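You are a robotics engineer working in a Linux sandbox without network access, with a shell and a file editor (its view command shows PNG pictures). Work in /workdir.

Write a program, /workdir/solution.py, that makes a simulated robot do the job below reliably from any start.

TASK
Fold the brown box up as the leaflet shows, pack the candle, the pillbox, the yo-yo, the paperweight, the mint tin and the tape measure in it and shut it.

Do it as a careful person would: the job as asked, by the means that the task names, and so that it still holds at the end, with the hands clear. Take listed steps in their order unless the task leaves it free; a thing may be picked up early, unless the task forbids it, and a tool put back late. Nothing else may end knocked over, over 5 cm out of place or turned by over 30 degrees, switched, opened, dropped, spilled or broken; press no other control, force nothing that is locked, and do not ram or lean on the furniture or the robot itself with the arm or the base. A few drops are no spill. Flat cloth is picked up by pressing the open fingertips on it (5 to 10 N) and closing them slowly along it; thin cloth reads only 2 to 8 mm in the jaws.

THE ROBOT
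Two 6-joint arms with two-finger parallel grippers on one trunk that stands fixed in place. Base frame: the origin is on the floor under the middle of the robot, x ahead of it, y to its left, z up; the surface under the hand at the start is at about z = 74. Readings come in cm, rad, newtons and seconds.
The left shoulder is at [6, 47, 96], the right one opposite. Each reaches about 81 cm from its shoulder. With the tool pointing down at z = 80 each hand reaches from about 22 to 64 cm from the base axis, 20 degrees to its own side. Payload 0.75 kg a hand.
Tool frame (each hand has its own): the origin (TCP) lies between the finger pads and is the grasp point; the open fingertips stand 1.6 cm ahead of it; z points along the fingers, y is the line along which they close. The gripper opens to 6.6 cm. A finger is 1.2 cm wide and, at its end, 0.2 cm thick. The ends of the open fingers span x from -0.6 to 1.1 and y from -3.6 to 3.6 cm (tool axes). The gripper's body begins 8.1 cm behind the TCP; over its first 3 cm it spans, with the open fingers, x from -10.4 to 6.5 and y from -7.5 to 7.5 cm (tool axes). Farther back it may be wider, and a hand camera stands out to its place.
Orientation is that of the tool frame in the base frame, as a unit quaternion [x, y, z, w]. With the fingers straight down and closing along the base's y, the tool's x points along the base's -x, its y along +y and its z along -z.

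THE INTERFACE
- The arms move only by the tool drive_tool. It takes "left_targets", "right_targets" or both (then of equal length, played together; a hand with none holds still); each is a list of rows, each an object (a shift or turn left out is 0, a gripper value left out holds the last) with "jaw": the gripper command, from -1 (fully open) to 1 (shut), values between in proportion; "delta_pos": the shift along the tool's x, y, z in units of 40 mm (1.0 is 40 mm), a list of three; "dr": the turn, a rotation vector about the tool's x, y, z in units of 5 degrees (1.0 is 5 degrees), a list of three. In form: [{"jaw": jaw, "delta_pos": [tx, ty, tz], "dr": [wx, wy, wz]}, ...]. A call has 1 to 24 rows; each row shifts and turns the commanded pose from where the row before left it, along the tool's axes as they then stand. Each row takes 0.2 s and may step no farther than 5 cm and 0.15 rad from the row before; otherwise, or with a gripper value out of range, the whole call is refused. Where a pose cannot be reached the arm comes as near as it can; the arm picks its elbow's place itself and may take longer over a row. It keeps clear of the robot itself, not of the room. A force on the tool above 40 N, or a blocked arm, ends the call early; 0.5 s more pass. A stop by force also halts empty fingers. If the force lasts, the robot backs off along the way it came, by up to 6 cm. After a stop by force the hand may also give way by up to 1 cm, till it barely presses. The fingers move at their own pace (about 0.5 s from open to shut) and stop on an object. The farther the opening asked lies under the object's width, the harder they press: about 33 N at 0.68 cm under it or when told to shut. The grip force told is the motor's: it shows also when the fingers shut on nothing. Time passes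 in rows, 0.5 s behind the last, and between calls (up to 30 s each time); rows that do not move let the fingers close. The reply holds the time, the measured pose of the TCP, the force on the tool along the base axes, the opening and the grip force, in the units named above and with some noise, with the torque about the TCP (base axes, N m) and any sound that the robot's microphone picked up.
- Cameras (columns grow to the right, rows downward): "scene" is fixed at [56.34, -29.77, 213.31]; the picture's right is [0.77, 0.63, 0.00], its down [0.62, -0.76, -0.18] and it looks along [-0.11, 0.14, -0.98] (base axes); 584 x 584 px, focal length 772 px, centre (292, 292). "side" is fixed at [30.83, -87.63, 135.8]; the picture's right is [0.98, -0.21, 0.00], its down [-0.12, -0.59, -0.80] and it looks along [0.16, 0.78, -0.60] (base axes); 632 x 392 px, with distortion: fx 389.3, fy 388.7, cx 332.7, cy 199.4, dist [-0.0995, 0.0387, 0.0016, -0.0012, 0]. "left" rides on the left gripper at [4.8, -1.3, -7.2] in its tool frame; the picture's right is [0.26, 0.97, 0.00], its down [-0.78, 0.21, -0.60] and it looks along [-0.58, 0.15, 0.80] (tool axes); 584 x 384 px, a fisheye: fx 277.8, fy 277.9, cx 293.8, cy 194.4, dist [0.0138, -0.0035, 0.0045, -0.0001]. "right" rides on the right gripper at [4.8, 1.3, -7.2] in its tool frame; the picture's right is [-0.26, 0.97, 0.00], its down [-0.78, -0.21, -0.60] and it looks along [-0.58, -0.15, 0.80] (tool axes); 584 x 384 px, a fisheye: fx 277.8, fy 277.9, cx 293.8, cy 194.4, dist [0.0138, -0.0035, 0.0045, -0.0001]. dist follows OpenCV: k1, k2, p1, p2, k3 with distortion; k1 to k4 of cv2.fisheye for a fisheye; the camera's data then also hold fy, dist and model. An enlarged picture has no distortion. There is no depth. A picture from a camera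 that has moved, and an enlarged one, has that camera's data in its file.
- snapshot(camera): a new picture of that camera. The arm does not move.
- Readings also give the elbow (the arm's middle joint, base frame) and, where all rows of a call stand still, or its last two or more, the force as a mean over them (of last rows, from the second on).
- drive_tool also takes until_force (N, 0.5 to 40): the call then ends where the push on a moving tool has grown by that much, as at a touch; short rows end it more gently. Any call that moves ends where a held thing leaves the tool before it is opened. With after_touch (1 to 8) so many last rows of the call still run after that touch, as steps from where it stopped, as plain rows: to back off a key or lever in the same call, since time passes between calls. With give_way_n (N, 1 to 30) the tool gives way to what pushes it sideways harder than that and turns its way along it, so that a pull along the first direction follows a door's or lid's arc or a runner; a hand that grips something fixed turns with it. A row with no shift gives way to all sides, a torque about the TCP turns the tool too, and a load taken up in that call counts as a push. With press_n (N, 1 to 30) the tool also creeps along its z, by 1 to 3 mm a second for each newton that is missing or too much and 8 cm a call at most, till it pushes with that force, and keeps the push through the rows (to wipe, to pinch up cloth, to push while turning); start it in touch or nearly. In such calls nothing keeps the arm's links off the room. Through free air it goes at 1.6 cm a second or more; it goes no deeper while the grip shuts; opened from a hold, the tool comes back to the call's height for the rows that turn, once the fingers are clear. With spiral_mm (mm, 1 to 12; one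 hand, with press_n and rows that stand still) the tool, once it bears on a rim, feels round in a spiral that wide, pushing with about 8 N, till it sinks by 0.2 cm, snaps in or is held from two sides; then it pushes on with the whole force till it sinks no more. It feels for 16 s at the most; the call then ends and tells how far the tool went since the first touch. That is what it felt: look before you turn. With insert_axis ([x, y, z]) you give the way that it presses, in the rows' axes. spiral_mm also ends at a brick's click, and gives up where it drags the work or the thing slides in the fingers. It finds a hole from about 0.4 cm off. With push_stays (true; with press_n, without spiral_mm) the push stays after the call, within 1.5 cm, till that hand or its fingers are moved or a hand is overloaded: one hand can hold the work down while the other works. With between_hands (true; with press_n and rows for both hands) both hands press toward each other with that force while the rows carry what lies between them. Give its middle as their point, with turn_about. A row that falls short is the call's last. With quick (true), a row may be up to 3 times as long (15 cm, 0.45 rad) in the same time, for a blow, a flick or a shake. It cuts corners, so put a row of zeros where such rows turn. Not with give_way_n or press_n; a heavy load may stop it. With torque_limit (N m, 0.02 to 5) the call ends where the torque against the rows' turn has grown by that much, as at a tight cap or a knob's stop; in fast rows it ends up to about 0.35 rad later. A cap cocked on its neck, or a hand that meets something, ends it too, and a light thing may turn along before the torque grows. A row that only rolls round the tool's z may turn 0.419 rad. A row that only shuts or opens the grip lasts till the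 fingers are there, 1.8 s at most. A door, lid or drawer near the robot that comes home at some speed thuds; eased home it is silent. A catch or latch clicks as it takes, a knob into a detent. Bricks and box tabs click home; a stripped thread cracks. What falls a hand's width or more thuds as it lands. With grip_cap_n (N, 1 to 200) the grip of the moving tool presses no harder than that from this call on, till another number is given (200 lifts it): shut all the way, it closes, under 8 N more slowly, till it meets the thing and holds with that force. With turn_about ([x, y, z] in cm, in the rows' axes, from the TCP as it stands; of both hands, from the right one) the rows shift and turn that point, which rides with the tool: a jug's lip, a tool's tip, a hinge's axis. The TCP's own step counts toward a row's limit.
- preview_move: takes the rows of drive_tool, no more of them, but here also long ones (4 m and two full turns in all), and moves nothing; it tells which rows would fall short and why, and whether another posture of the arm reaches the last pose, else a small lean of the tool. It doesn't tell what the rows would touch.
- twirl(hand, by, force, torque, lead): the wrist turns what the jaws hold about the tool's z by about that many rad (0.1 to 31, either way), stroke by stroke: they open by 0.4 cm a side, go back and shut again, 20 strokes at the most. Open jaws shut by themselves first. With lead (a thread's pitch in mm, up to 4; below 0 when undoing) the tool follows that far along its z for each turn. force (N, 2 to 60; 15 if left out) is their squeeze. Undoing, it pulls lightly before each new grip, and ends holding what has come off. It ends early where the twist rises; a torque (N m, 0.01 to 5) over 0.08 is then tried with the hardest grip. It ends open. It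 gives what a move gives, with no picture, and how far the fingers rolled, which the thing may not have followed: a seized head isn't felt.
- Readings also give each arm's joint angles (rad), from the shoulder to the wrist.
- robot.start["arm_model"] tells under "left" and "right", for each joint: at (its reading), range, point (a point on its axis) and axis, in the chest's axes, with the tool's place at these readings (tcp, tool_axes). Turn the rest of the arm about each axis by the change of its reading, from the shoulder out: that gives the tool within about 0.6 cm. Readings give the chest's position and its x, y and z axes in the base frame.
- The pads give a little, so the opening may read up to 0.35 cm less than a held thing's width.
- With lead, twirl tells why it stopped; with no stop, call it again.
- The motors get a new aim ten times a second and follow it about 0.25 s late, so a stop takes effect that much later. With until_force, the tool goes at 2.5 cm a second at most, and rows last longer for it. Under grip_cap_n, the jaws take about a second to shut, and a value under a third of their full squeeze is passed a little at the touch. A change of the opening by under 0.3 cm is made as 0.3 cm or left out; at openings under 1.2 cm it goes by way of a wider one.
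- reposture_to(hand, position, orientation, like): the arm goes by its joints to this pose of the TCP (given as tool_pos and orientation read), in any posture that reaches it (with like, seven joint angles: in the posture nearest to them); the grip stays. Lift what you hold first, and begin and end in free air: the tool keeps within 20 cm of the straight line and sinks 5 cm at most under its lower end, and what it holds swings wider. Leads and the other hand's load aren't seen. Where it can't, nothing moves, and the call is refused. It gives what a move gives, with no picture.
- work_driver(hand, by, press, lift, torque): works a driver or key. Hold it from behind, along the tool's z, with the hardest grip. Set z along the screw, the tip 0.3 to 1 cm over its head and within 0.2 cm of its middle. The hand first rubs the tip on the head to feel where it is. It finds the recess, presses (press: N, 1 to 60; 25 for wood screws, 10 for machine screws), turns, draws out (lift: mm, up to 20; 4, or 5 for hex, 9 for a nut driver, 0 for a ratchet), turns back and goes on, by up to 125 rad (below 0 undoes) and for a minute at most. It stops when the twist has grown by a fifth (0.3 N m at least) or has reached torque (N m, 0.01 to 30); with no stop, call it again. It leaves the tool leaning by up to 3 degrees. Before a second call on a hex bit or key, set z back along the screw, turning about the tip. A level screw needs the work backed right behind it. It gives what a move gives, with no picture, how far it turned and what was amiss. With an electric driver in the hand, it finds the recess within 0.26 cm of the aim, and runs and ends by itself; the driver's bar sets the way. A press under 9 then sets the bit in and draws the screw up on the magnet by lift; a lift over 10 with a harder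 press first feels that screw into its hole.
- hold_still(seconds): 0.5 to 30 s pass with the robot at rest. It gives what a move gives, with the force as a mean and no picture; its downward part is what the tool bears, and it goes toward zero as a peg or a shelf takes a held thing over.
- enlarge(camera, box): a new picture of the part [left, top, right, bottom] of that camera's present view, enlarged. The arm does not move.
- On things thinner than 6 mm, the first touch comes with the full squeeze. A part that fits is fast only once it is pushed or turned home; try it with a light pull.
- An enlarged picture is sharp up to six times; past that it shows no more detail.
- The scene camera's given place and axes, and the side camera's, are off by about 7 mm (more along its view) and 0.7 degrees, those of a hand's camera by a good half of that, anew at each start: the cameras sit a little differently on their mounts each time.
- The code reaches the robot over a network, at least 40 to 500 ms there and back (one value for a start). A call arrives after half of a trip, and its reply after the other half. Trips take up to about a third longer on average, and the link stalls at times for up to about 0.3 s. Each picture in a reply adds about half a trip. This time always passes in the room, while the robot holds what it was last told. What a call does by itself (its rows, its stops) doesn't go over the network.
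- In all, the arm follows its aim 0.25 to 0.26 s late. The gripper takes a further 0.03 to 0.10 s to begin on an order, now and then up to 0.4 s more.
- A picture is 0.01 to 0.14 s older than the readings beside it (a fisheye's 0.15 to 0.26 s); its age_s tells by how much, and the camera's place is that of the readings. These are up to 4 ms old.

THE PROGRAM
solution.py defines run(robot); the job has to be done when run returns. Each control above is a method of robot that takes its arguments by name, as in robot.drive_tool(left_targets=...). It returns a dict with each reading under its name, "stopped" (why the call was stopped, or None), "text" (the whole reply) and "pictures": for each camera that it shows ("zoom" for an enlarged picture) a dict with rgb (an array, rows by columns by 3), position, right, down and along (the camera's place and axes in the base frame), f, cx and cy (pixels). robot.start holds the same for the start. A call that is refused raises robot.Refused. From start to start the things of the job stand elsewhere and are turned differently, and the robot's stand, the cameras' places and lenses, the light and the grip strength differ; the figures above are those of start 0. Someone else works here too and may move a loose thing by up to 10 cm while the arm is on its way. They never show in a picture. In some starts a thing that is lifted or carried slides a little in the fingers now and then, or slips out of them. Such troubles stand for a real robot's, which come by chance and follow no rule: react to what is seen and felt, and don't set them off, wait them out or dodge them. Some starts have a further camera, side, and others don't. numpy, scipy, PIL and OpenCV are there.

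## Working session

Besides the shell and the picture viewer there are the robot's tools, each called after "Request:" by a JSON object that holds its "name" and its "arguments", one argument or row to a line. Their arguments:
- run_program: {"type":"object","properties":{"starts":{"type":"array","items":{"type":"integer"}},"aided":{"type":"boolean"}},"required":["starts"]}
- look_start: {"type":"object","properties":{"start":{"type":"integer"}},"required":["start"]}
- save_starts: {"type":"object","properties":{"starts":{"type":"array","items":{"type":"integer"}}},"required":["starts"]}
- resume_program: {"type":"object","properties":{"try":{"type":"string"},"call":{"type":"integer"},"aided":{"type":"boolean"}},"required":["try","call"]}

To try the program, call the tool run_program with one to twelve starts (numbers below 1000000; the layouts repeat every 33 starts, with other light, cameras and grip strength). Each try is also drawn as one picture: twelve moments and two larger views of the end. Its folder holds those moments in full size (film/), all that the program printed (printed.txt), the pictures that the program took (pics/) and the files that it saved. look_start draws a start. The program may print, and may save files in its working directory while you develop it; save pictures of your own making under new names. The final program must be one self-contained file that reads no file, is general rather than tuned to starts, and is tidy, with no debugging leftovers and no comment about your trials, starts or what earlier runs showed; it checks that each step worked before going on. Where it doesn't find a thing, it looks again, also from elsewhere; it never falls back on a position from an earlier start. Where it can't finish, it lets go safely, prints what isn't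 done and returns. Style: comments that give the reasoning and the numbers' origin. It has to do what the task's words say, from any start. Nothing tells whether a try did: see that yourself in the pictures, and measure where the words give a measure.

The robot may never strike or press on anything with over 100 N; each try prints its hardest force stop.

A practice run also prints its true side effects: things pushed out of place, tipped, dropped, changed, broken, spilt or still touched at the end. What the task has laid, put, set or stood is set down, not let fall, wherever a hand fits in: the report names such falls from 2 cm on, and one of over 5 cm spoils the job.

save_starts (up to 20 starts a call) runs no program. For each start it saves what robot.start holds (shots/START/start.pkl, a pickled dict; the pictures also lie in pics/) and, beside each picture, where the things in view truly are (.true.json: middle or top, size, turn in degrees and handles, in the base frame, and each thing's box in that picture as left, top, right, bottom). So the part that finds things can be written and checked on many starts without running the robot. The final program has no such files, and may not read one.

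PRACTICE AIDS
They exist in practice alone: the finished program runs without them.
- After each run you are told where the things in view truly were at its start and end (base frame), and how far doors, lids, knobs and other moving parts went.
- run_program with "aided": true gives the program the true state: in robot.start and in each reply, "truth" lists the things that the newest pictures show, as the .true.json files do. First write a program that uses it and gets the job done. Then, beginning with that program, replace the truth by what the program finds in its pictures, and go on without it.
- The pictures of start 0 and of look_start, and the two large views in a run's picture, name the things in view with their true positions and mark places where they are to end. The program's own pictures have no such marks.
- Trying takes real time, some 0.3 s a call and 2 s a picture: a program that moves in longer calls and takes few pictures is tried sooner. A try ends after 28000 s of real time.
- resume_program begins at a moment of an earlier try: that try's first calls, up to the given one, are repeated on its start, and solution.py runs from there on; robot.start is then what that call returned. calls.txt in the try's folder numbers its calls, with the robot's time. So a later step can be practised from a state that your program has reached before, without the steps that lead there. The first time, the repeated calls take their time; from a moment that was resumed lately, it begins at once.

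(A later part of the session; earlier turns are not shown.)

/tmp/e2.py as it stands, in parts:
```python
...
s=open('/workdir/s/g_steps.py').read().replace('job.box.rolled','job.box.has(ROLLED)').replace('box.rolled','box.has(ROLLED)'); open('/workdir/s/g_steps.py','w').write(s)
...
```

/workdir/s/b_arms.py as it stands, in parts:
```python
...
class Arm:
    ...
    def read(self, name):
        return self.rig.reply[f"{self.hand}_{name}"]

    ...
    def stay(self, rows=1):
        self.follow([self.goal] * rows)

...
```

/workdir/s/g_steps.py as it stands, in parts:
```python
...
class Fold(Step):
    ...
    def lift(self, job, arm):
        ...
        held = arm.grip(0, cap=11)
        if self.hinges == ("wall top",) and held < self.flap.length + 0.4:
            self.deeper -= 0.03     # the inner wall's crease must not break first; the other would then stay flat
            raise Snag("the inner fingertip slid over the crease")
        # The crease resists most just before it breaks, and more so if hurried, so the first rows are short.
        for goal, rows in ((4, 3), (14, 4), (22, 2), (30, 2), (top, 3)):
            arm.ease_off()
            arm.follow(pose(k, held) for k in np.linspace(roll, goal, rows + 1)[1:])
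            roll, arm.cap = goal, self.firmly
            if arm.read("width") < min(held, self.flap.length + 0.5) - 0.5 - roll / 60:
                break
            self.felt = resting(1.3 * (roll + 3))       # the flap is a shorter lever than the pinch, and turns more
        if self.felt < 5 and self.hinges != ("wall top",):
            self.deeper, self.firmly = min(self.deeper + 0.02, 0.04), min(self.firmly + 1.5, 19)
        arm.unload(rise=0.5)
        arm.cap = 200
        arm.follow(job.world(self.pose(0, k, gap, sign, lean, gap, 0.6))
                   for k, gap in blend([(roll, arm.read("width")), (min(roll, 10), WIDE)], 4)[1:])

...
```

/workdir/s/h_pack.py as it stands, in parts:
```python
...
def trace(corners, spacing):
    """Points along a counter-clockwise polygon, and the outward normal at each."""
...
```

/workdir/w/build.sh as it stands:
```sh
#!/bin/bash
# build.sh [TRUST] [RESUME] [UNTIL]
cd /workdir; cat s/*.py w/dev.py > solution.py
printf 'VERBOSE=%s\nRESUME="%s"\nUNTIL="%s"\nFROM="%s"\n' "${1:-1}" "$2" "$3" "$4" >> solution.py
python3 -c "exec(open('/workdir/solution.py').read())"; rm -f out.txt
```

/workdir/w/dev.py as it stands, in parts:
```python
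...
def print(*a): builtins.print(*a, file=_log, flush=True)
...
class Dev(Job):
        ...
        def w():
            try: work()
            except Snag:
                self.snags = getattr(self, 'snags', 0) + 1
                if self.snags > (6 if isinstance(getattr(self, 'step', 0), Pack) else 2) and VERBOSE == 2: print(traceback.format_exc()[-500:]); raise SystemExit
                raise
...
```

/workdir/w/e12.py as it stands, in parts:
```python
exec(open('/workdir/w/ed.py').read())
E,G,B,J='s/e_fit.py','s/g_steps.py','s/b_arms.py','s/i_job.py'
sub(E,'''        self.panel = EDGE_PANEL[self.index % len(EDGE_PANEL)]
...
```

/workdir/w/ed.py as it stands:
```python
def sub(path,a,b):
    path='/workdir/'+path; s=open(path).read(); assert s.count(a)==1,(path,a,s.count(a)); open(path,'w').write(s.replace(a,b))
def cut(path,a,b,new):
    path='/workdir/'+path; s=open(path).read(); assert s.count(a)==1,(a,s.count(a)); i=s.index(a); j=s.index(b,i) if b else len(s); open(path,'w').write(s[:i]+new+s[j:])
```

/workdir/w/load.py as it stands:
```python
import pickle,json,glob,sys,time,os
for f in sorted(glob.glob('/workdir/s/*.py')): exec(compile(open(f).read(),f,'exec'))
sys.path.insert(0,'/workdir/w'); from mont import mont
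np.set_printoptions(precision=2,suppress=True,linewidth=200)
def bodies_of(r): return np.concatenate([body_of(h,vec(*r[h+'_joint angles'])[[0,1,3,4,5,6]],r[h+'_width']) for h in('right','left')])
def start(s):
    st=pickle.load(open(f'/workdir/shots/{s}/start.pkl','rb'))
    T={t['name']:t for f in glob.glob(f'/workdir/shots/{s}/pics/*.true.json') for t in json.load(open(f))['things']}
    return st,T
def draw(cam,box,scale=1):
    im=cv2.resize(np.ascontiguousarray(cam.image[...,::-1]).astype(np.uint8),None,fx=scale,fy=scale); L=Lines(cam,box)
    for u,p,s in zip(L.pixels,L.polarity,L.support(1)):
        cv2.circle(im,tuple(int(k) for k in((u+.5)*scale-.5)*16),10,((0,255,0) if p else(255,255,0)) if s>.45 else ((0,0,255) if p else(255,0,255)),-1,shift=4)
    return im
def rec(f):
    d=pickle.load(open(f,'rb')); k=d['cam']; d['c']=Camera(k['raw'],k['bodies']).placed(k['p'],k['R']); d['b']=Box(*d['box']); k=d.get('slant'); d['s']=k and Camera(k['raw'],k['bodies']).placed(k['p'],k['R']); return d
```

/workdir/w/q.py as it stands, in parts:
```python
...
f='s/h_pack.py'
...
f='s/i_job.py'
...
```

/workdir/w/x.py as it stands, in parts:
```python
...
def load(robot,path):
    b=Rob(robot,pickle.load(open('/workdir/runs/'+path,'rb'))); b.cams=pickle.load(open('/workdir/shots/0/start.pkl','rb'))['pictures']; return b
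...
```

```bash
cd /workdir; cat s/h_pack.py
```

```text
# -------------------------------------------------------------------------------------- finding the things

def regular(count, radius):
    """Corners of a regular polygon with a side facing along x; `radius` is that of its inscribed circle."""
    angles = (np.arange(count) + 0.5) * 360 / count
    return np.c_[cos(angles), sin(angles)] * radius / cos(180 / count)


def trace(corners, spacing):
    """Points along a counter-clockwise polygon, and the outward normal at each."""
    points, normals = [], []
    for a, b in zip(corners, np.roll(corners, -1, 0)):
        count = int(np.linalg.norm(b - a) / spacing) + 1
        points += [a + (b - a) * (k + 0.5) / count for k in range(count)]
        normals += [unit(vec(b[1] - a[1], a[0] - b[0]))] * count
    return np.array(points), np.array(normals)


class Kind(NamedTuple):
    """One of the things to pack, with its measured size. The fingers close along its x, across its width."""
    name: str
    width: float
    length: float
    height: float
    face: np.ndarray        # the clearest outline on its top
    period: int             # turn after which that outline looks the same; 0 for a round one
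    marks: tuple            # whether the face is printed and whether it has a red ring: 1 yes, -1 no, 0 either
    cell: tuple             # its place on the box's floor


# The cells leave about 1 cm between neighbours and to the lid's wings, and 2 cm for a finger between the rows
# and along the front and the back. The tape measure's length allows for its tab at either end.
KINDS = (Kind("candle", 4.6, 4.6, 2.6, regular(24, 2.36), 0, (-1, 0), (-6.2, -3.3)),
         Kind("pillbox", 3.9, 3.9, 1.8, regular(24, 1.94), 0, (1, -1), (-6.4, 3.1)),
         Kind("yo-yo", 5.0, 5.0, 2.6, regular(24, 1.98), 0, (1, 1), (-0.5, -3.9)),
         Kind("paperweight", 4.5, 5.2, 2.0, regular(6, 2.25), 60, (1, -1), (-0.9, 2.9)),
         Kind("mint tin", 4.2, 5.6, 1.7, regular(4, 1) * (1.9, 2.62), 180, (1, -1), (5.7, -3.5)),
         Kind("tape measure", 5.0, 6.0, 1.7, regular(24, 2.46), 0, (1, -1), (5.5, 2.7)))


class Thing(NamedTuple):
    kind: Kind
    foot: np.ndarray        # the point under its middle on the surface that bears it
    heading: float          # direction of its x
    tilt: float = 0.0       # by how much it is tipped about its x, after a fall

    def rim(self):
        """Points round the edges of its top and its underside."""
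        face, half = self.kind.face, self.kind.height / 2
        corners = face * self.kind.width / 2 / face[:, 0].max()
        edge = np.r_[corners, trace(corners, 1.0)[0]]
        body = np.array([(x, y, z) for x, y in edge for z in (-half, half)]) @ turn(X, self.tilt).T
        return self.foot + (body - body[:, 2].min() * UP) @ turn(UP, self.heading).T

    def height(self):
        return np.ptp(self.rim()[:, 2])

    def crosswise(self):
        """The same thing, to be taken by its ends."""
        kind = self.kind._replace(width=self.kind.length, length=self.kind.width, face=self.kind.face[::-1, ::-1])
        return Thing(kind, self.foot, self.heading + 90)


class TopView:
    """A picture laid flat at the height of the things' tops, in which their outlines are sought."""
    CELL, REACH = 0.125, 40     # the templates reach so many cells from their middle

    def __init__(self, camera, low, high, z):
        self.camera, self.grid, self.z = camera, Grid(low, high, self.CELL), z
        self.image = blur(self.grid.view(camera, z), 0.7)
        log = np.log(self.image + 8)
        # Edges as complex numbers of twice their direction, so that it is all one which side is the lighter,
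        # and of size 1 on their crests unless they are fainter than 0.15 a cm.
        dy, dx = np.gradient(log, self.CELL, axis=(0, 1))
        edges = ((dx + 1j * dy) ** 2).mean(-1)
        strength = np.sqrt(abs(edges)).astype(np.float32)
        self.edges = edges / (strength + 1e-6) / (cv2.dilate(strength, disc(1)) + 0.15)
        # The plain candle mottles by under 0.011 and the prints by over 0.022. Card is 0.3 redder than green,
        # the yo-yo's ring 0.42 or more.
        mottle = blur(abs(blur(log, 1) - blur(log, 4)).mean(-1), 4)
        ring = self.correlate(log[..., 0] - log[..., 1], trace(regular(24, 2.2), 0.05)[0])
        self.marks = np.clip(np.dstack([2.5 * (mottle - 0.016) / (mottle + 0.016), (ring - 0.38) / 0.15]), -1, 1)

    def correlate(self, image, points, weights=1.0):
        """At every cell the weighted mean of the image at these points round it."""
        kernel = np.zeros((2 * self.REACH + 1,) * 2, np.float32)
        cells = np.round(points / self.CELL).astype(int) + self.REACH
        np.add.at(kernel, (cells[:, 1], cells[:, 0]), weights / len(points))
        return cv2.filter2D(np.ascontiguousarray(image, np.float32), -1, kernel, borderType=cv2.BORDER_CONSTANT)

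    def bears_out(self, points, normals):
        """For every cell how well the edges round it follow this outline, up to 1."""
        wanted = (normals @ (1, 1j)) ** 2
        return sum(self.correlate(part(self.edges), points, part(wanted)) for part in (np.real, np.imag))

    def match(self, kind):
        """For every cell how well the kind's face fits there, and at which heading it does.

        The rims are rounded, so with the light their outline shows up to 4 % smaller."""
        headings = np.arange(0, kind.period or 1, 5)
        scores = [np.max([self.bears_out(*trace(size * kind.face @ turn(UP, heading)[:2, :2].T, 0.05))
                          for size in (1, 0.98, 0.96)], 0) for heading in headings]
        unlike = sum(map(abs, kind.marks)) - self.marks @ kind.marks
        return np.max(scores, 0) * (1 - 0.15 * unlike), headings[np.argmax(scores, 0)]

    def foot_under(self, cell, height, support):
        """Where a thing stands if a point of it, so high over its foot, shows in this cell."""
        seen = vec(*self.grid.xy[cell], self.z)
        sight, ground = seen - self.camera.p, support(seen)
        return vec(*(self.camera.p + sight * (ground + height - self.camera.p[2]) / sight[2])[:2], ground)

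    def find(self, kinds, allowed, support):
        """The things that show, by name; `support` gives the height of the surface under a point."""
        matches = {kind.name: self.match(kind) for kind in kinds}
        free, found, kinds = allowed.copy(), {}, list(kinds)
        while kinds:
            kind = max(kinds, key=lambda k: (matches[k.name][0] * free).max())      # the surest match goes first
            kinds = [other for other in kinds if other is not kind]
            score, heading = matches[kind.name]
            cell = np.unravel_index((score * free).argmax(), free.shape)
            if score[cell] * free[cell] > 0.56:      # the things score 0.6 or more, stray edges up to 0.51
                free &= np.linalg.norm(self.grid.xy - self.grid.xy[cell], axis=-1) > 3.2
                found[kind.name] = Thing(kind, self.foot_under(cell, kind.height, support), heading[cell])
        return found

    def find_fallen(self, kind, allowed, support, props):
        """The likeliest place and attitude of a thing that does not show its face, and how well they fit.

        It is known by its silhouette, and by not being of the colour of the card or the board. It can stand
        aslant only within its own reach of one of the points `props`."""
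        propped = cKDTree(props[:, :2]).query(self.grid.xy)[0] < 3.5
        warm, light = warmth(self.image) - self.camera.room.neutral, lightness(self.image) - self.camera.room.light
        ground = (warm < -0.25) | ((abs(warm - CARD_WARMTH) < 0.25) & (light < 0))
        sight, level = self.grid.points(self.z).mean((0, 1)) - self.camera.p, Thing(kind, 0 * UP, 0)
        attitudes = [level._replace(heading=heading) for heading in range(0, kind.period or 1, 10)] + [
            way._replace(heading=heading, tilt=tilt) for way in [level] + [level.crosswise()] * bool(kind.period)
            for tilt in (30, 60, 90) for heading in range(0, 180 if tilt == 90 else 360, 15)]
        best = (-np.inf, None)
        for thing in attitudes:
            rim = thing.rim() - thing.height() / 2 * UP
            silhouette = cv2.convexHull((rim - rim[:, 2:] * sight / sight[2])[:, :2].astype(np.float32))[:, 0]
            inside = np.concatenate([trace(silhouette * k, 0.3)[0] for k in (0.3, 0.55, 0.8)])
            # The weakest of its four sides counts extra, or any straight edge would do for half of it.
            sides = [self.bears_out(*side) for side in zip(*(np.array_split(k, 4) for k in trace(silhouette, 0.05)))]
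            score = np.mean(sides, 0) + np.min(sides, 0) - 0.8 * self.correlate(ground, inside)
            score *= allowed & (propped | (thing.tilt % 90 == 0))
            cell = np.unravel_index(score.argmax(), score.shape)
            if score[cell] > best[0]:
                best = score[cell], thing._replace(foot=self.foot_under(cell, thing.height() / 2, support))
        return best[::-1]


# ------------------------------------------------------------------------------------------------- packing

PITCHES = np.arange(-50, 51, 5)     # a hand reaches farther by leaning about its closing line
HEADINGS = np.arange(0, 360, 15)
PADS = 1.05                         # how high over a thing's foot the middle of the pads holds it


def grips_on(foot, headings, pitches):
    """Tool places and axes, by heading and pitch, for a grip on the thing whose foot is given."""
    R = turn(UP, headings)[:, None] @ np.c_[Y, X, -UP] @ turn(Y, pitches)
    return foot + PADS * UP - R @ vec(0.25, 0, TIP - 0.6), R


def grip_on(foot, heading, pitch):
    return Pose(*(k[0, 0] for k in grips_on(foot, [heading], [pitch])))


def turn_between(a, b, period=360):
    return (b - a + period / 2) % period - period / 2


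def cell_of(box, kind):
    return box.point(vec(*kind.cell, CARD))


class Move(NamedTuple):
    hand: str
    pick: Pose
    raised: Pose
    over: Pose
    put: Pose
    packs: bool     # whether it ends in the box


class Transfer:
    """Plans how a thing gets to its cell: at once, or to a stop from which the right hand can take it on.

    A hand leans alike where it takes the thing and where it sets it down, so the thing stays level."""

    def __init__(self, job, thing, others, shunned):
        """`shunned` are the headings at which a grip on this thing has failed."""
        self.job, self.thing, self.kind = job, thing, thing.kind
        clutter = np.concatenate([job.box.edges()] + [other.rim() for other in others])
        self.clutter = clutter[clutter[:, 2] > TABLE + 0.6]
        # A thing that is tipped is taken at the height of its middle, by the ends of the line it is tipped about.
        self.hang = thing.height() / 2 - PADS if thing.tilt else 0.0
        self.foot = thing.foot + self.hang * UP
        self.headings = thing.heading + np.arange(0, 360, 180 if thing.tilt else self.kind.period or 15)
        self.opening = min(self.kind.width + (0.9 if job.box.holds(thing.foot) else 2), WIDE)
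        self.doubt = sum((0.3 * (abs(turn_between(k, self.headings, 180)) < 35) for k in shunned), 0 * self.headings)
        self.picks = {hand: self.room_at(hand, self.foot, self.headings, self.opening) for hand in SIDE}

    def room_at(self, hand, foot, headings, opening=None):
        """By heading and pitch, the room that arm and hand have there; to set the thing down if no opening."""
        p, R = grips_on(foot, headings, PITCHES)
        near = self.clutter[np.linalg.norm(self.clutter - foot, axis=1) < 15]
        x, y, z = np.moveaxis((near - p[..., None, :]) @ R, -1, 0)
        # The fingers are wedges that thicken by these slopes from their tips; the gripper's body follows them.
        back, span = TIP - z, (opening or self.kind.width + 0.8) / 2 + 0.15
        fingers = np.maximum.reduce([-0.2 - 0.355 * back - x, x - 0.75 - 0.22 * back,
                                     abs(y) - span - 0.44 * back, -back])
        body = np.maximum.reduce([abs(x + 2.1) - 8.6, abs(y) - 7.5, 8.2 - back])
        room = np.minimum(fingers, body).min(-1, initial=9)
        if opening is None:
            beside = abs((near - foot) @ turn(UP, headings))[..., :2] - vec(self.kind.width, self.kind.length) / 2
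            room = np.minimum(room, beside.max(-1).min(-1, initial=9)[:, None])
        outline = outline_of(p, R)
        tall = self.job.room.clearance(np.maximum(outline, (-np.inf, -np.inf, TABLE + THING_TOP + 1))).min(-1)
        over_board = outline[..., HAND_OUTLINE[:, 2] < 0, 2].min(-1) - TABLE - BOARD_TOP
        arm = np.minimum(ease(hand, p, R), 3 * over_board - 1)
        return np.minimum.reduce([room, tall / 2 + 0.1, np.where(arm > 0, 0.3 + arm / 3, arm - 1)])

    def best(self, hand, feet, headings, worth, packs, tip=0):
        """The roomiest move to one of the places; `worth` caps the merit of each place and heading.

        On its way the hand may pitch by `tip`, and the thing with it."""
        picks = np.array([np.interp(PITCHES - tip, PITCHES, row, -9, -9) for row in self.picks[hand]])
        if picks.max() < -0.5 or not len(feet):
            return None
        puts = np.minimum([self.room_at(hand, foot, headings) for foot in feet], worth[..., None])
        room = np.minimum(picks[:, None, None], puts)
        twist = abs(turn_between(self.headings[:, None], headings))
        merit = room - abs(PITCHES - tip) / 100 - (twist / 900 + self.doubt[:, None])[:, None, :, None]
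        # A wall gives way by half a cm. Into the box the hand leans less, since it is less exact when it leans.
        merit[(room < -0.5) | (packs & (abs(PITCHES) > 25))] = -np.inf
        for index in np.argsort(-merit, axis=None)[:min(300, np.isfinite(merit).sum())]:
            taken, place, left, pitch = np.unravel_index(index, merit.shape)
            pick = grip_on(self.foot, self.headings[taken], PITCHES[pitch] - tip)
            put = grip_on(feet[place], headings[left], PITCHES[pitch])
            # It is carried just clear of what lies along its way, so that it cannot fall far.
            way = np.linspace(self.foot, feet[place], 12)
            beneath = np.linalg.norm((self.clutter[:, None] - way)[..., :2], axis=-1).min(1) < 6
            height = self.clutter[beneath, 2].max(initial=TABLE + BOARD_TOP) + 1.2 + 1.5 * self.hang
            raised, over = pick.shifted((height - way[0, 2]) * UP), put.shifted((height - way[-1, 2]) * UP)
            if reaches(hand, self.job.arms[hand].straight(raised, over, put, start=pick), -0.3):
                return Move(hand, pick.opened(self.opening), raised, over, put, packs)
        return None

    def stops(self):
        """Free, level places on the table or the board, where both hands come near."""
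        room = self.job.room
        feet = Grid((24, -24), (54, 24), 2).points(TABLE).reshape(-1, 3)
        off_board = room.grid.look_up(room.off_board, feet)
        feet[:, 2] += BOARD_TOP * (off_board < 0)
        x, y, _ = self.job.box.local(feet).T
        apart = np.linalg.norm((feet[:, None] - self.clutter)[..., :2], axis=-1).min(1)
        return feet[(abs(off_board) > 3.3) & (room.support(feet) > 4) & (apart > 5)
                    & ((y > HALF_DEPTH) | (abs(x) > HALF_WIDTH))]

    def laying_flat(self):
        """A move to a stop for a thing that is tipped. On its edge, it has to be turned till it falls over."""
        feet = self.stops()
        near = 0.6 - 0.01 * np.linalg.norm(feet - self.foot, axis=1, keepdims=True)
        moves = (self.best(hand, feet, HEADINGS, near, False, tip)
                 for tip in ((60, -60, 45, -45) if self.thing.tilt == 90 else (0,)) for hand in SIDE)
        return next(filter(None, moves), None)

    def way_out(self, least):
        """For a thing with less than the least room for the fingers: poses that press on its top and slide it
        to where there is more, if possible to its cell."""
        now, cell = max(room.max() for room in self.picks.values()), cell_of(self.job.box, self.kind)
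        if now >= least:
            return None
        feet = np.r_[[cell], self.foot + Grid((-3, -3), (3.1, 3.1), 1).points(0).reshape(-1, 3) @ self.job.box.R.T]
        ways = np.linspace(self.foot, feet, 9)
        apart = np.linalg.norm((ways[..., None, :] - self.clutter)[..., :2], axis=-1).min(-1)
        feet = feet[apart.min(0) > min(apart[0, 0], self.kind.length / 2) - 0.3]
        room = np.array([self.room_at("right", foot, self.headings, self.opening).max() for foot in feet])
        best = np.argmax(np.minimum(room, 0.3) - 0.03 * np.linalg.norm(feet - cell, axis=1))
        tops = [foot + (self.kind.height - 0.45) * UP for foot in (self.foot, feet[best])]
        merit = np.min([self.room_at("right", top, HEADINGS, 1.5) for top in tops], 0) - abs(PITCHES) / 30
        heading, pitch = np.unravel_index(merit.argmax(), merit.shape)
        if room[best] < now + 0.2 or merit.max() < -0.5:
            return None
        return [grip_on(top, HEADINGS[heading], PITCHES[pitch]).opened(1.5) for top in tops]

    def plan(self):
        if self.thing.tilt:
            return self.laying_flat()
        box = self.job.box
        cell, across = cell_of(box, self.kind), box.yaw + vec(90, -90)
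        # It may stand a little off its cell where a neighbour crowds it.
        nudges = np.array([(x, y, 0) for x in (0, -0.35, 0.35) for y in (0, -0.3, 0.3)])
        cells, worth = cell + nudges @ box.R.T, 0.6 - 0.5 * np.linalg.norm(nudges, axis=1)[:, None]
        by_ends = self.kind.width > self.kind.length
        for hand in SIDE:
            move = not by_ends and self.best(hand, cells, across, worth, True)
            if move:
                return move
        feet, into_cell = self.stops(), np.max([self.room_at("right", k, across) for k in cells], (0, 1))
        fits = (into_cell > -0.5) & (abs(PITCHES) <= 25)
        onward = np.array([(np.minimum(self.room_at("right", foot, HEADINGS, WIDE), into_cell + 1)
                            - abs(PITCHES) / 50)[:, fits].max(1, initial=-9) for foot in feet])
        alike = range(90 * by_ends, 360, self.kind.period or 15)
        onward = np.max([np.roll(onward.reshape(-1, len(HEADINGS)), k // 15, 1) for k in alike], 0)
        useful = onward.max(1) > 0
        for hand in ("left", "right"):
            move = self.best(hand, feet[useful], HEADINGS, onward[useful], False)
            if move:
                return move
        return None


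class Pack(Step):
    """Each try looks for the things anew and makes one move."""
    tries = 32
    SQUEEZE = 15        # several times what the heaviest thing needs, and harmless to the tin

    def __init__(self):
        self.waiting, self.loose = list(KINDS), True
        self.set_in, self.unseen = set(), []
        self.shunned = {kind.name: [] for kind in KINDS}
        self.failures = {kind.name: 0 for kind in KINDS}
        stop = vec(-2, HALF_DEPTH + 6.5, 0)
        self.wants = [Need("right", {k: [grip_on(vec(*kind.cell, CARD), k, 0) for kind in KINDS] for k in (90, -90)}),
                      Need("right", {k: [grip_on(stop, k, 0)] for k in (0, 90, 180, 270)}),
                      Need("left", {(k, pitch): [grip_on(stop, k, pitch)]
                                    for k in (0, 45, 180, 225) for pitch in (-20, 0, 20)})]

    @property
    def name(self):
        return "packing the " + ", the ".join(kind.name for kind in self.waiting or KINDS)

    def done(self, job):
        return not self.waiting

    def will_do(self, job):
        return not self.loose

    def needs(self, box):
        return self.wants

    def run(self, job):
        things = job.find_things()
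        inside = {name for name, thing in things.items() if job.box.holds(thing.foot) and not thing.tilt}
        # A thing that fell into the box is set down anew, wherever it landed.
        self.waiting = [kind for kind in KINDS if kind.name not in self.set_in & inside
                        or np.linalg.norm(things[kind.name].foot - cell_of(job.box, kind)) > 0.9]
        self.loose = len(inside) < len(KINDS)
        # What is tipped goes first, and what has failed again and again goes last.
        for name in sorted((kind.name for kind in self.waiting if kind.name in things),
                           key=lambda k: (self.failures[k] // 3, not things[k].tilt)):
            thing, others = things[name], [thing for other, thing in things.items() if other != name]
            self.failures[name] += 1
            for thing in [thing] + [thing.crosswise()] * (thing.kind.period == 180 and not thing.tilt):
                transfer = Transfer(job, thing, others, self.shunned[name])
                poses = name in inside and transfer.way_out(0.3 if self.failures[name] > 1 else -0.2)
                if poses:
                    self.slide(job, *poses)
                    return
                move = transfer.plan()
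                if move:
                    self.bring(job, thing, self.take(job, thing, move))
                    self.failures[name] = 0
                    return
        if self.waiting:
            raise Snag("no way is found to the things that are left")

    @staticmethod
    def slide(job, start, end):
        arm = job.right
        job.travel(arm, start.shifted(5 * UP))
        job.glance()
        arm.line(start.shifted(0.8 * UP), step=1.5)
        arm.settle(0.15, 2)
        arm.line(start, step=0.5)
        arm.bear(17)
        arm.line(end, step=0.6)
        arm.settle(0.2, 2)
        arm.unload(rise=0.5)
        arm.line(end.shifted(5 * UP))

    def confirm(self, job, thing, move):
        """Returns the move, corrected by what the hand's camera sees from close by."""
        kind, spot = thing.kind, thing.foot[:2]
        view = TopView(job.hand_view(job.arms[move.hand])[0], spot - 7, spot + 7, thing.foot[2] + kind.height)
        seen = view.find([kind], np.linalg.norm(view.grid.xy - spot, axis=-1) < 1.2, lambda point: thing.foot[2])
        if seen:
            seen = seen[kind.name]
            twist = turn(UP, np.clip(turn_between(thing.heading, seen.heading, kind.period or 1), -10, 10))
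            pick, raised = (k.turned(twist, thing.foot).shifted(seen.foot - thing.foot) for k in move[1:3])
            return move._replace(pick=pick, raised=raised)
        if not any(np.linalg.norm(thing.foot - foot) < 0.5 for foot in self.unseen):
            self.unseen.append(thing.foot)      # if the scene camera sees it there again, it is believed
            raise Snag(f"the {kind.name} is not where it was")
        return move

    def take(self, job, thing, move):
        arm, kind = job.arms[move.hand], thing.kind
        job.travel(arm, move.pick.shifted(4.8 * UP))
        if not thing.tilt:
            move = self.confirm(job, thing, move)
        self.shunned[kind.name].append(np.degrees(np.arctan2(move.pick.R[1, 1], move.pick.R[0, 1])))
        top = thing.height() / 2 + PADS if thing.tilt else kind.height
        self.lower(arm, move.pick, top + 0.3, top - 1.3)
        miss = arm.grip(0, cap=self.SQUEEZE) - kind.width
        if not (abs(miss) < 0.9 if thing.tilt else -0.5 < miss < 0.25):
            raise Snag(f"the grip on the {kind.name} is amiss")
        self.shunned[kind.name].pop()
        self.set_in.discard(kind.name)
        return move

    @staticmethod
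    def lower(arm, pose, clear, probe):
        """Go down from `clear` over the pose; at `probe` over it, a hand that met something has only touched it."""
        arm.line(pose.shifted(clear * UP), step=1.5)
        arm.settle(0.1, 2)
        arm.line(pose.shifted(probe * UP), step=0.8)
        if arm.pose().p[2] > arm.goal.p[2] + 0.45:
            raise Snag("something is in the way")
        arm.line(pose, step=0.5)

    def bring(self, job, thing, move):
        arm, kind, over, put = job.arms[move.hand], thing.kind, move.over, move.put
        arm.loaded = True
        try:
            arm.line(move.raised, step=1.5)
            for _ in range(3):
                arm.line(over, step=2)
                before = job.box
                if not (move.packs and job.box_has_moved()):
                    break
                over, put = (job.world(before.own(k)) for k in (over, put))
            self.set_down(arm, thing, put)
        except Snag:
            if arm.read("width") > kind.width - 1:      # it is still held, and goes back to where it stood
                arm.line(arm.goal.shifted((over.p - arm.goal.p) * UP), move.raised, step=2)
                self.set_down(arm, thing, move.pick.opened(None))
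            raise
        finally:
            arm.loaded = False
        if move.packs:
            self.set_in.add(kind.name)

    def set_down(self, arm, thing, pose):
        kind = thing.kind
        if thing.tilt:
            # It meets the table with an edge and turns flat between the pads, or else holds the hand up.
            for rise in np.arange(2.4, -0.1, -0.4):
                arm.line(pose.shifted(rise * UP), step=1.2)
                if arm.pose().p[2] > arm.goal.p[2] + 0.6:
                    break
        else:
            self.lower(arm, pose.shifted(-0.1 * UP), 3.4, 1.0)
        if arm.read("width") < kind.width - 1:
            raise Snag(f"the {kind.name} has slipped")
        arm.loaded = False
        arm.grip(min(kind.width + 0.8, WIDE), cap=self.SQUEEZE)
        arm.line(pose.shifted(5 * UP), step=1.2)
```

```bash
cd /workdir; cat > w/t40.py <<'EOF'
import glob,re,sys
for d in sorted(sum((glob.glob(f'/workdir/runs/{k}_start*') for k in sys.argv[1:]),[])):
    n=int(d.split('start')[-1]); out=open(d+'/out.txt').read()
    tr=[l for l in open(d+'/trace.txt') if l[0].isdigit()]; steps=[(int(a),b) for a,b in re.findall(r'STEP (\d+) (.*)',out)]
    looks=[(int(a),b) for a,b in re.findall(r'look (\d+) t\d+ \[[^\]]*\] \S+ (.*)',out)]
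    for i,l in enumerate(tr):
        a=l.split()
        m=re.search(r'\[([^\]]*)\] e \[([^\]]*)\] F \[([^\]]*)\] p(\d+) w([\d.]+)/([\d.]+) f([\d.]+)',l)
        if a[2]=='r' and a[3]=='2' and float(m[5])==0 and int(m[4])>10 and float(m[6])>4.3 and float(re.search(r' w([\d.]+)/',tr[i-1])[1])>5.5:
            st=[b for k,b in steps if k<=int(a[0])][-1]; s=''; k=0
            while k<7 and ' p0 ' not in tr[i+k]:
                mm=re.search(r'w([\d.]+)/([\d.]+) f([\d.]+)',tr[i+k]); s+=f' {mm[2]}/{float(mm[3]):.0f}'; k+=1
            lk=[b for kk,b in looks if kk>int(a[0])][0]
            if any(float(x.split('/')[1])<5 for x in s.split()[:-1]) or len(sys.argv)<2: print(n,a[0],st[12:],s,'|',lk)
EOF
python3 w/t40.py 104 102 | head -40
```

```text
138 541 near wing  5.64/9 3.96/1 1.56/1 | nw0
139 611 near wing  5.08/10 5.04/9 4.94/13 4.79/13 3.39/0 0.0/21 | nw16
141 348 near side  5.24/10 5.21/9 4.9/12 4.23/14 0.0/0 0.0/0 | ns18
152 1061 near wing  5.49/9 3.86/1 0.17/0 | nw0
155 605 near wing  5.03/10 3.75/0 0.0/6 | nw0
184 736 near wing  5.56/9 5.49/9 3.6/0 1.71/0 | nw0
184 755 near wing  5.32/9 4.79/1 2.45/1 | nw0
```

```bash
cd /workdir; cat > /tmp/e1.py <<'EOF'
exec(open('/workdir/w/ed.py').read())
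sub('s/g_steps.py','''            roll, arm.cap = goal, self.firmly
            if arm.read("width") < min(held, self.flap.length + 0.5) - 0.5 - roll / 60:
                break
''','''            roll, arm.cap = goal, self.firmly
            if goal == 4 and self.lifts > 1 and self.hinges != ("wall top",):
                arm.stay(4)     # after a slip, the firmer grip gets the second that it needs to build up
            if arm.read("width") < min(held, self.flap.length + 0.5) - 0.5 - roll / 60 or arm.read("finger_force") < 3:
                break
''')
EOF
python3 /tmp/e1.py; awk 'length>120' s/*.py; w/build.sh 1 "" "" ""; cat w/t34.py
```

```text
import re,glob,sys,collections
tot=collections.defaultdict(list)
for d in sorted(sum((glob.glob(f'/workdir/runs/{k}_start*') for k in sys.argv[1:]),[])):
    out=open(d+'/out.txt').read(); line=d.split('_')[-1]
    for m in re.finditer(r'STEP (\d+) folding the ([a-z ]+)\n(.*?)(?=STEP|\Z)',out,re.S):
        h=m[2]; key={'tuck':'K','wall top':'T'}.get(h) or ''.join(w[0] for w in h.split())
        seq=[]; prev=''
        for l in m[3].split('\n'):
            if l.startswith('  look') and not prev.startswith('  carry'):
                a=re.search(rf'\b{key}(-?\d+)',l); seq.append(a[1] if a else '?')
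            if l.startswith(('  look','  carry')): prev=l
        line+=f' | {key} '+','.join(seq); tot[key].append(len(seq))
    print(line)
for k,v in tot.items(): print(k,sorted(collections.Counter(v).items()))
```

Request:
{"name": "look_start", "arguments": {
  "start": 36
}}

```text
time_s: 0.0
left_tool_pos: [34.86, 5.32, 97.95]
left_orientation: [0.002, 1.0, 0.008, -0.004]
left_ft_force: [0.1, -0.1, -0.1]
left_moment: [0.01, 0.0, 0.02]
left_width: 6.59
left_finger_force: 0.0
left_joint angles: [0.967, 0.564, 0.0, 1.018, -0.002, 1.578, 0.96]
left_elbow: [18.0, 29.71, 118.2]
right_tool_pos: [43.07, -38.0, 104.5]
right_orientation: [-0.002, 1.0, -0.001, -0.005]
right_ft_force: [-1.2, 0.8, 0.4]
right_moment: [0.0, 0.05, 0.01]
right_width: 6.59
right_finger_force: 0.0
right_joint angles: [0.237, 0.082, 0.0, 1.518, 0.002, 1.552, 0.234]
right_elbow: [14.2, -45.0, 125.39]
chest position: [0.01, 0.02, 96.0]
chest axes: [[1.0, -0.0002, 0.0], [0.0002, 1.0, 0.0], [0.0, 0.0, 1.0]]
pictures: runs/110_start36/pics/000_scene.png, runs/110_start36/pics/000_right.png, runs/110_start36/pics/000_left.png, runs/110_start36/pics/000_side.png
```

View /workdir/runs/110_start36/pics/000_scene.png

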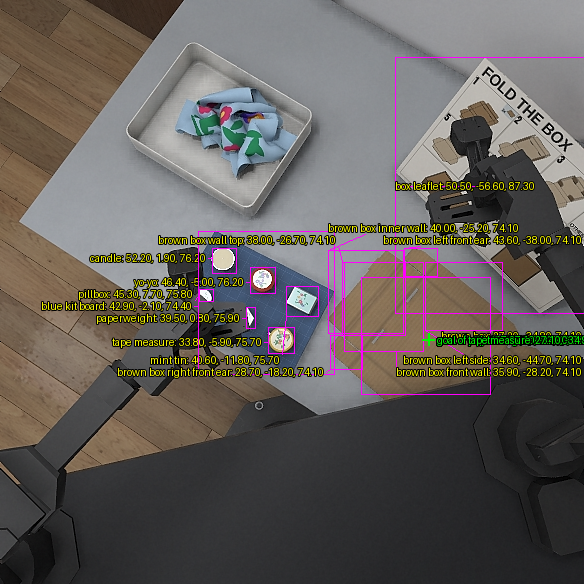

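View /workdir/runs/110_start36/pics/000_side.png

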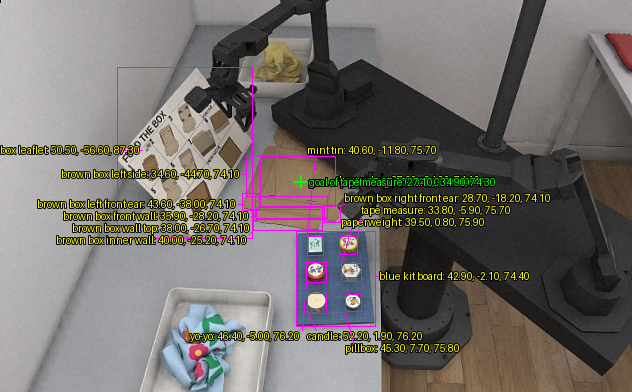

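```bash
cd /workdir; cat w/ld2.py; cat w/t33.py; ls shots | tr '\n' ' '; python3 - <<'EOF'
import json,glob
for f in glob.glob('/workdir/shots/3/pics/*scene*.true.json'):
    T=json.load(open(f))
    for t in (T if isinstance(T,list) else T.get('things',T)):
        print({k:v for k,v in t.items() if k in('name','centre','size','yaw','top','middle')})
EOF
```

```text
exec(open('/workdir/w/load.py').read())
def job_of(run,state):
    s=pickle.load(open(f'/workdir/runs/{run}/{state}','rb')); cam=lambda d:Camera(d['raw'],d['bodies']).placed(d['p'],d['R'])
    j=Job.__new__(Job); j.whole=cam(s['whole']); j.box,j.blank=Box(*s['box']),Box(*s['blank']); j.overviews=[cam(d) for d in s['overviews']]; j.map_room(); return j
def at(run,n,kind='look'):
    for f in sorted(glob.glob(f'/workdir/runs/{run}/d*_{kind}.pkl')):
        if pickle.load(open(f,'rb'))['n']>=n: return rec(f)
def tname(h): return 'brown box ' + h.replace('far', 'left').replace('near', 'right').replace('wing', 'lid wing').replace('tuck', 'lid flap')
def true_box(T):
    t = T['brown box']; b = Box((*t['centre'][:2], TABLE), t['yaw'] % 360 - 180, {h: T.get(tname(h), {}).get('now', 0) for h in HINGES})
    p = b.local(vec(*T[tname('lid')]['pivot'])); a = np.degrees(np.arctan2(p[2] - .15, -8.65 - p[1])); b.angles['back wall'] = a if a > 4 else 0
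    return b
def sh(b): return f"{b.origin[:2]} {b.yaw:.0f} "+' '.join(f"{''.join(w[0] for w in h.split())}{b.angles[h]:.0f}" for h in ('back wall','lid','tuck','far wing','near wing','far back ear','near back ear'))
def pic(run,name,j,bodies=np.zeros((0,4))):
    d=json.load(open(f'/workdir/runs/{run}/pics/{name}.json')); d['rgb']=cv2.imread(f'/workdir/runs/{run}/pics/{name}.png')[...,::-1]
    c=Camera(d,bodies,j.room)
    if name.endswith(('zoom','scene')):
        g=Camera({**json.load(open(f'/workdir/runs/{run}/pics/000_scene.json')),'rgb':d['rgb']},bodies).R; c=c.placed(j.whole.p,j.whole.R@g.T@c.R)
    return c
exec(open("/workdir/w/ld2.py").read())
run='102_start151'; j=job_of(run,'state_484.pkl')
for n in (484,496,518):
    j.box=at(run,n)['b']; st=RollFront(); needs=j.needs_of([st]); c=Carry(j.room,j.box); here=place_of(j.room,j.box)
    print(n,j.box.origin,j.box.yaw,[round(k.room_at(here)[0],1) for k in needs],here.footing(j.box),list(c.need.ways))
    for x,y,yaw in ((41,-11,4),(41,-13,4),(41,-15,4),(42,-10,8),(43,-10,-8),(43,-11,-4),(41,-12,0)):
        p=Places(j.room,np.array([[x,y,74.]]),vec(yaw)); e=p.points(j.box.local(j.box.edges()[::4]))[0]; cl=j.room.clearance(e)
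        print('  ',x,y,yaw,[round(k.room_at(p)[0],1) for k in needs+[c.need]],p.footing(j.box).round(1),e[cl.argmin()],cl.min())
h=j.room.height; im=cv2.applyColorMap(np.clip(h*25,0,255).astype(np.uint8),cv2.COLORMAP_JET); v=j.room.grid.view(j.overviews[-1],74)[...,::-1].astype(np.uint8)
cv2.imwrite('/workdir/w/m.png',cv2.resize(np.hstack([v,cv2.addWeighted(v,.5,im,.5,0)])[::-1],None,fx=2.4,fy=2.4))
0 1 10 11 12 123 13 130 14 15 16 17 18 19 2 20 21 22 23 24 25 26 27 28 29 3 30 31 32 36 4 5 6 69 7 8 9 {'name': 'brown box', 'centre': [27.2, -34.8, 74.1], 'size': [20.3, 17.3, 0.3], 'yaw': 127.0}
{'name': 'candle', 'centre': [52.2, 1.9, 76.2], 'size': [4.6, 4.6, 2.6], 'yaw': 140.0}
{'name': 'brown box inside', 'top': [27.1, -34.9, 74.3], 'size': [17.6, 13.6], 'yaw': 127.0}
{'name': 'pillbox', 'centre': [45.3, 7.7, 75.8], 'size': [3.9, 3.9, 1.8], 'yaw': 140.0}
{'name': 'yo-yo', 'centre': [46.4, -5.0, 76.2], 'size': [5.0, 5.0, 2.6], 'yaw': 140.0}
{'name': 'paperweight', 'centre': [39.5, 0.8, 75.9], 'size': [5.2, 4.5, 2.0], 'yaw': 140.0}
{'name': 'mint tin', 'centre': [40.6, -11.8, 75.7], 'size': [4.2, 5.6, 1.7], 'yaw': 140.0}
{'name': 'tape measure', 'centre': [33.8, -5.9, 75.7], 'size': [5.0, 5.5, 1.7], 'yaw': 140.0}
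{'name': 'brown box front wall', 'centre': [35.9, -28.2, 74.1]}
{'name': 'brown box wall top', 'centre': [38.0, -26.7, 74.1]}
{'name': 'brown box inner wall', 'centre': [40.0, -25.2, 74.1]}
{'name': 'brown box left front ear', 'centre': [43.6, -38.0, 74.1]}
{'name': 'brown box right front ear', 'centre': [28.7, -18.2, 74.1]}
{'name': 'brown box left side', 'centre': [34.6, -44.7, 74.1]}
{'name': 'brown box right side', 'centre': [19.7, -24.9, 74.1]}
{'name': 'brown box back wall', 'centre': [18.4, -41.4, 74.1]}
```

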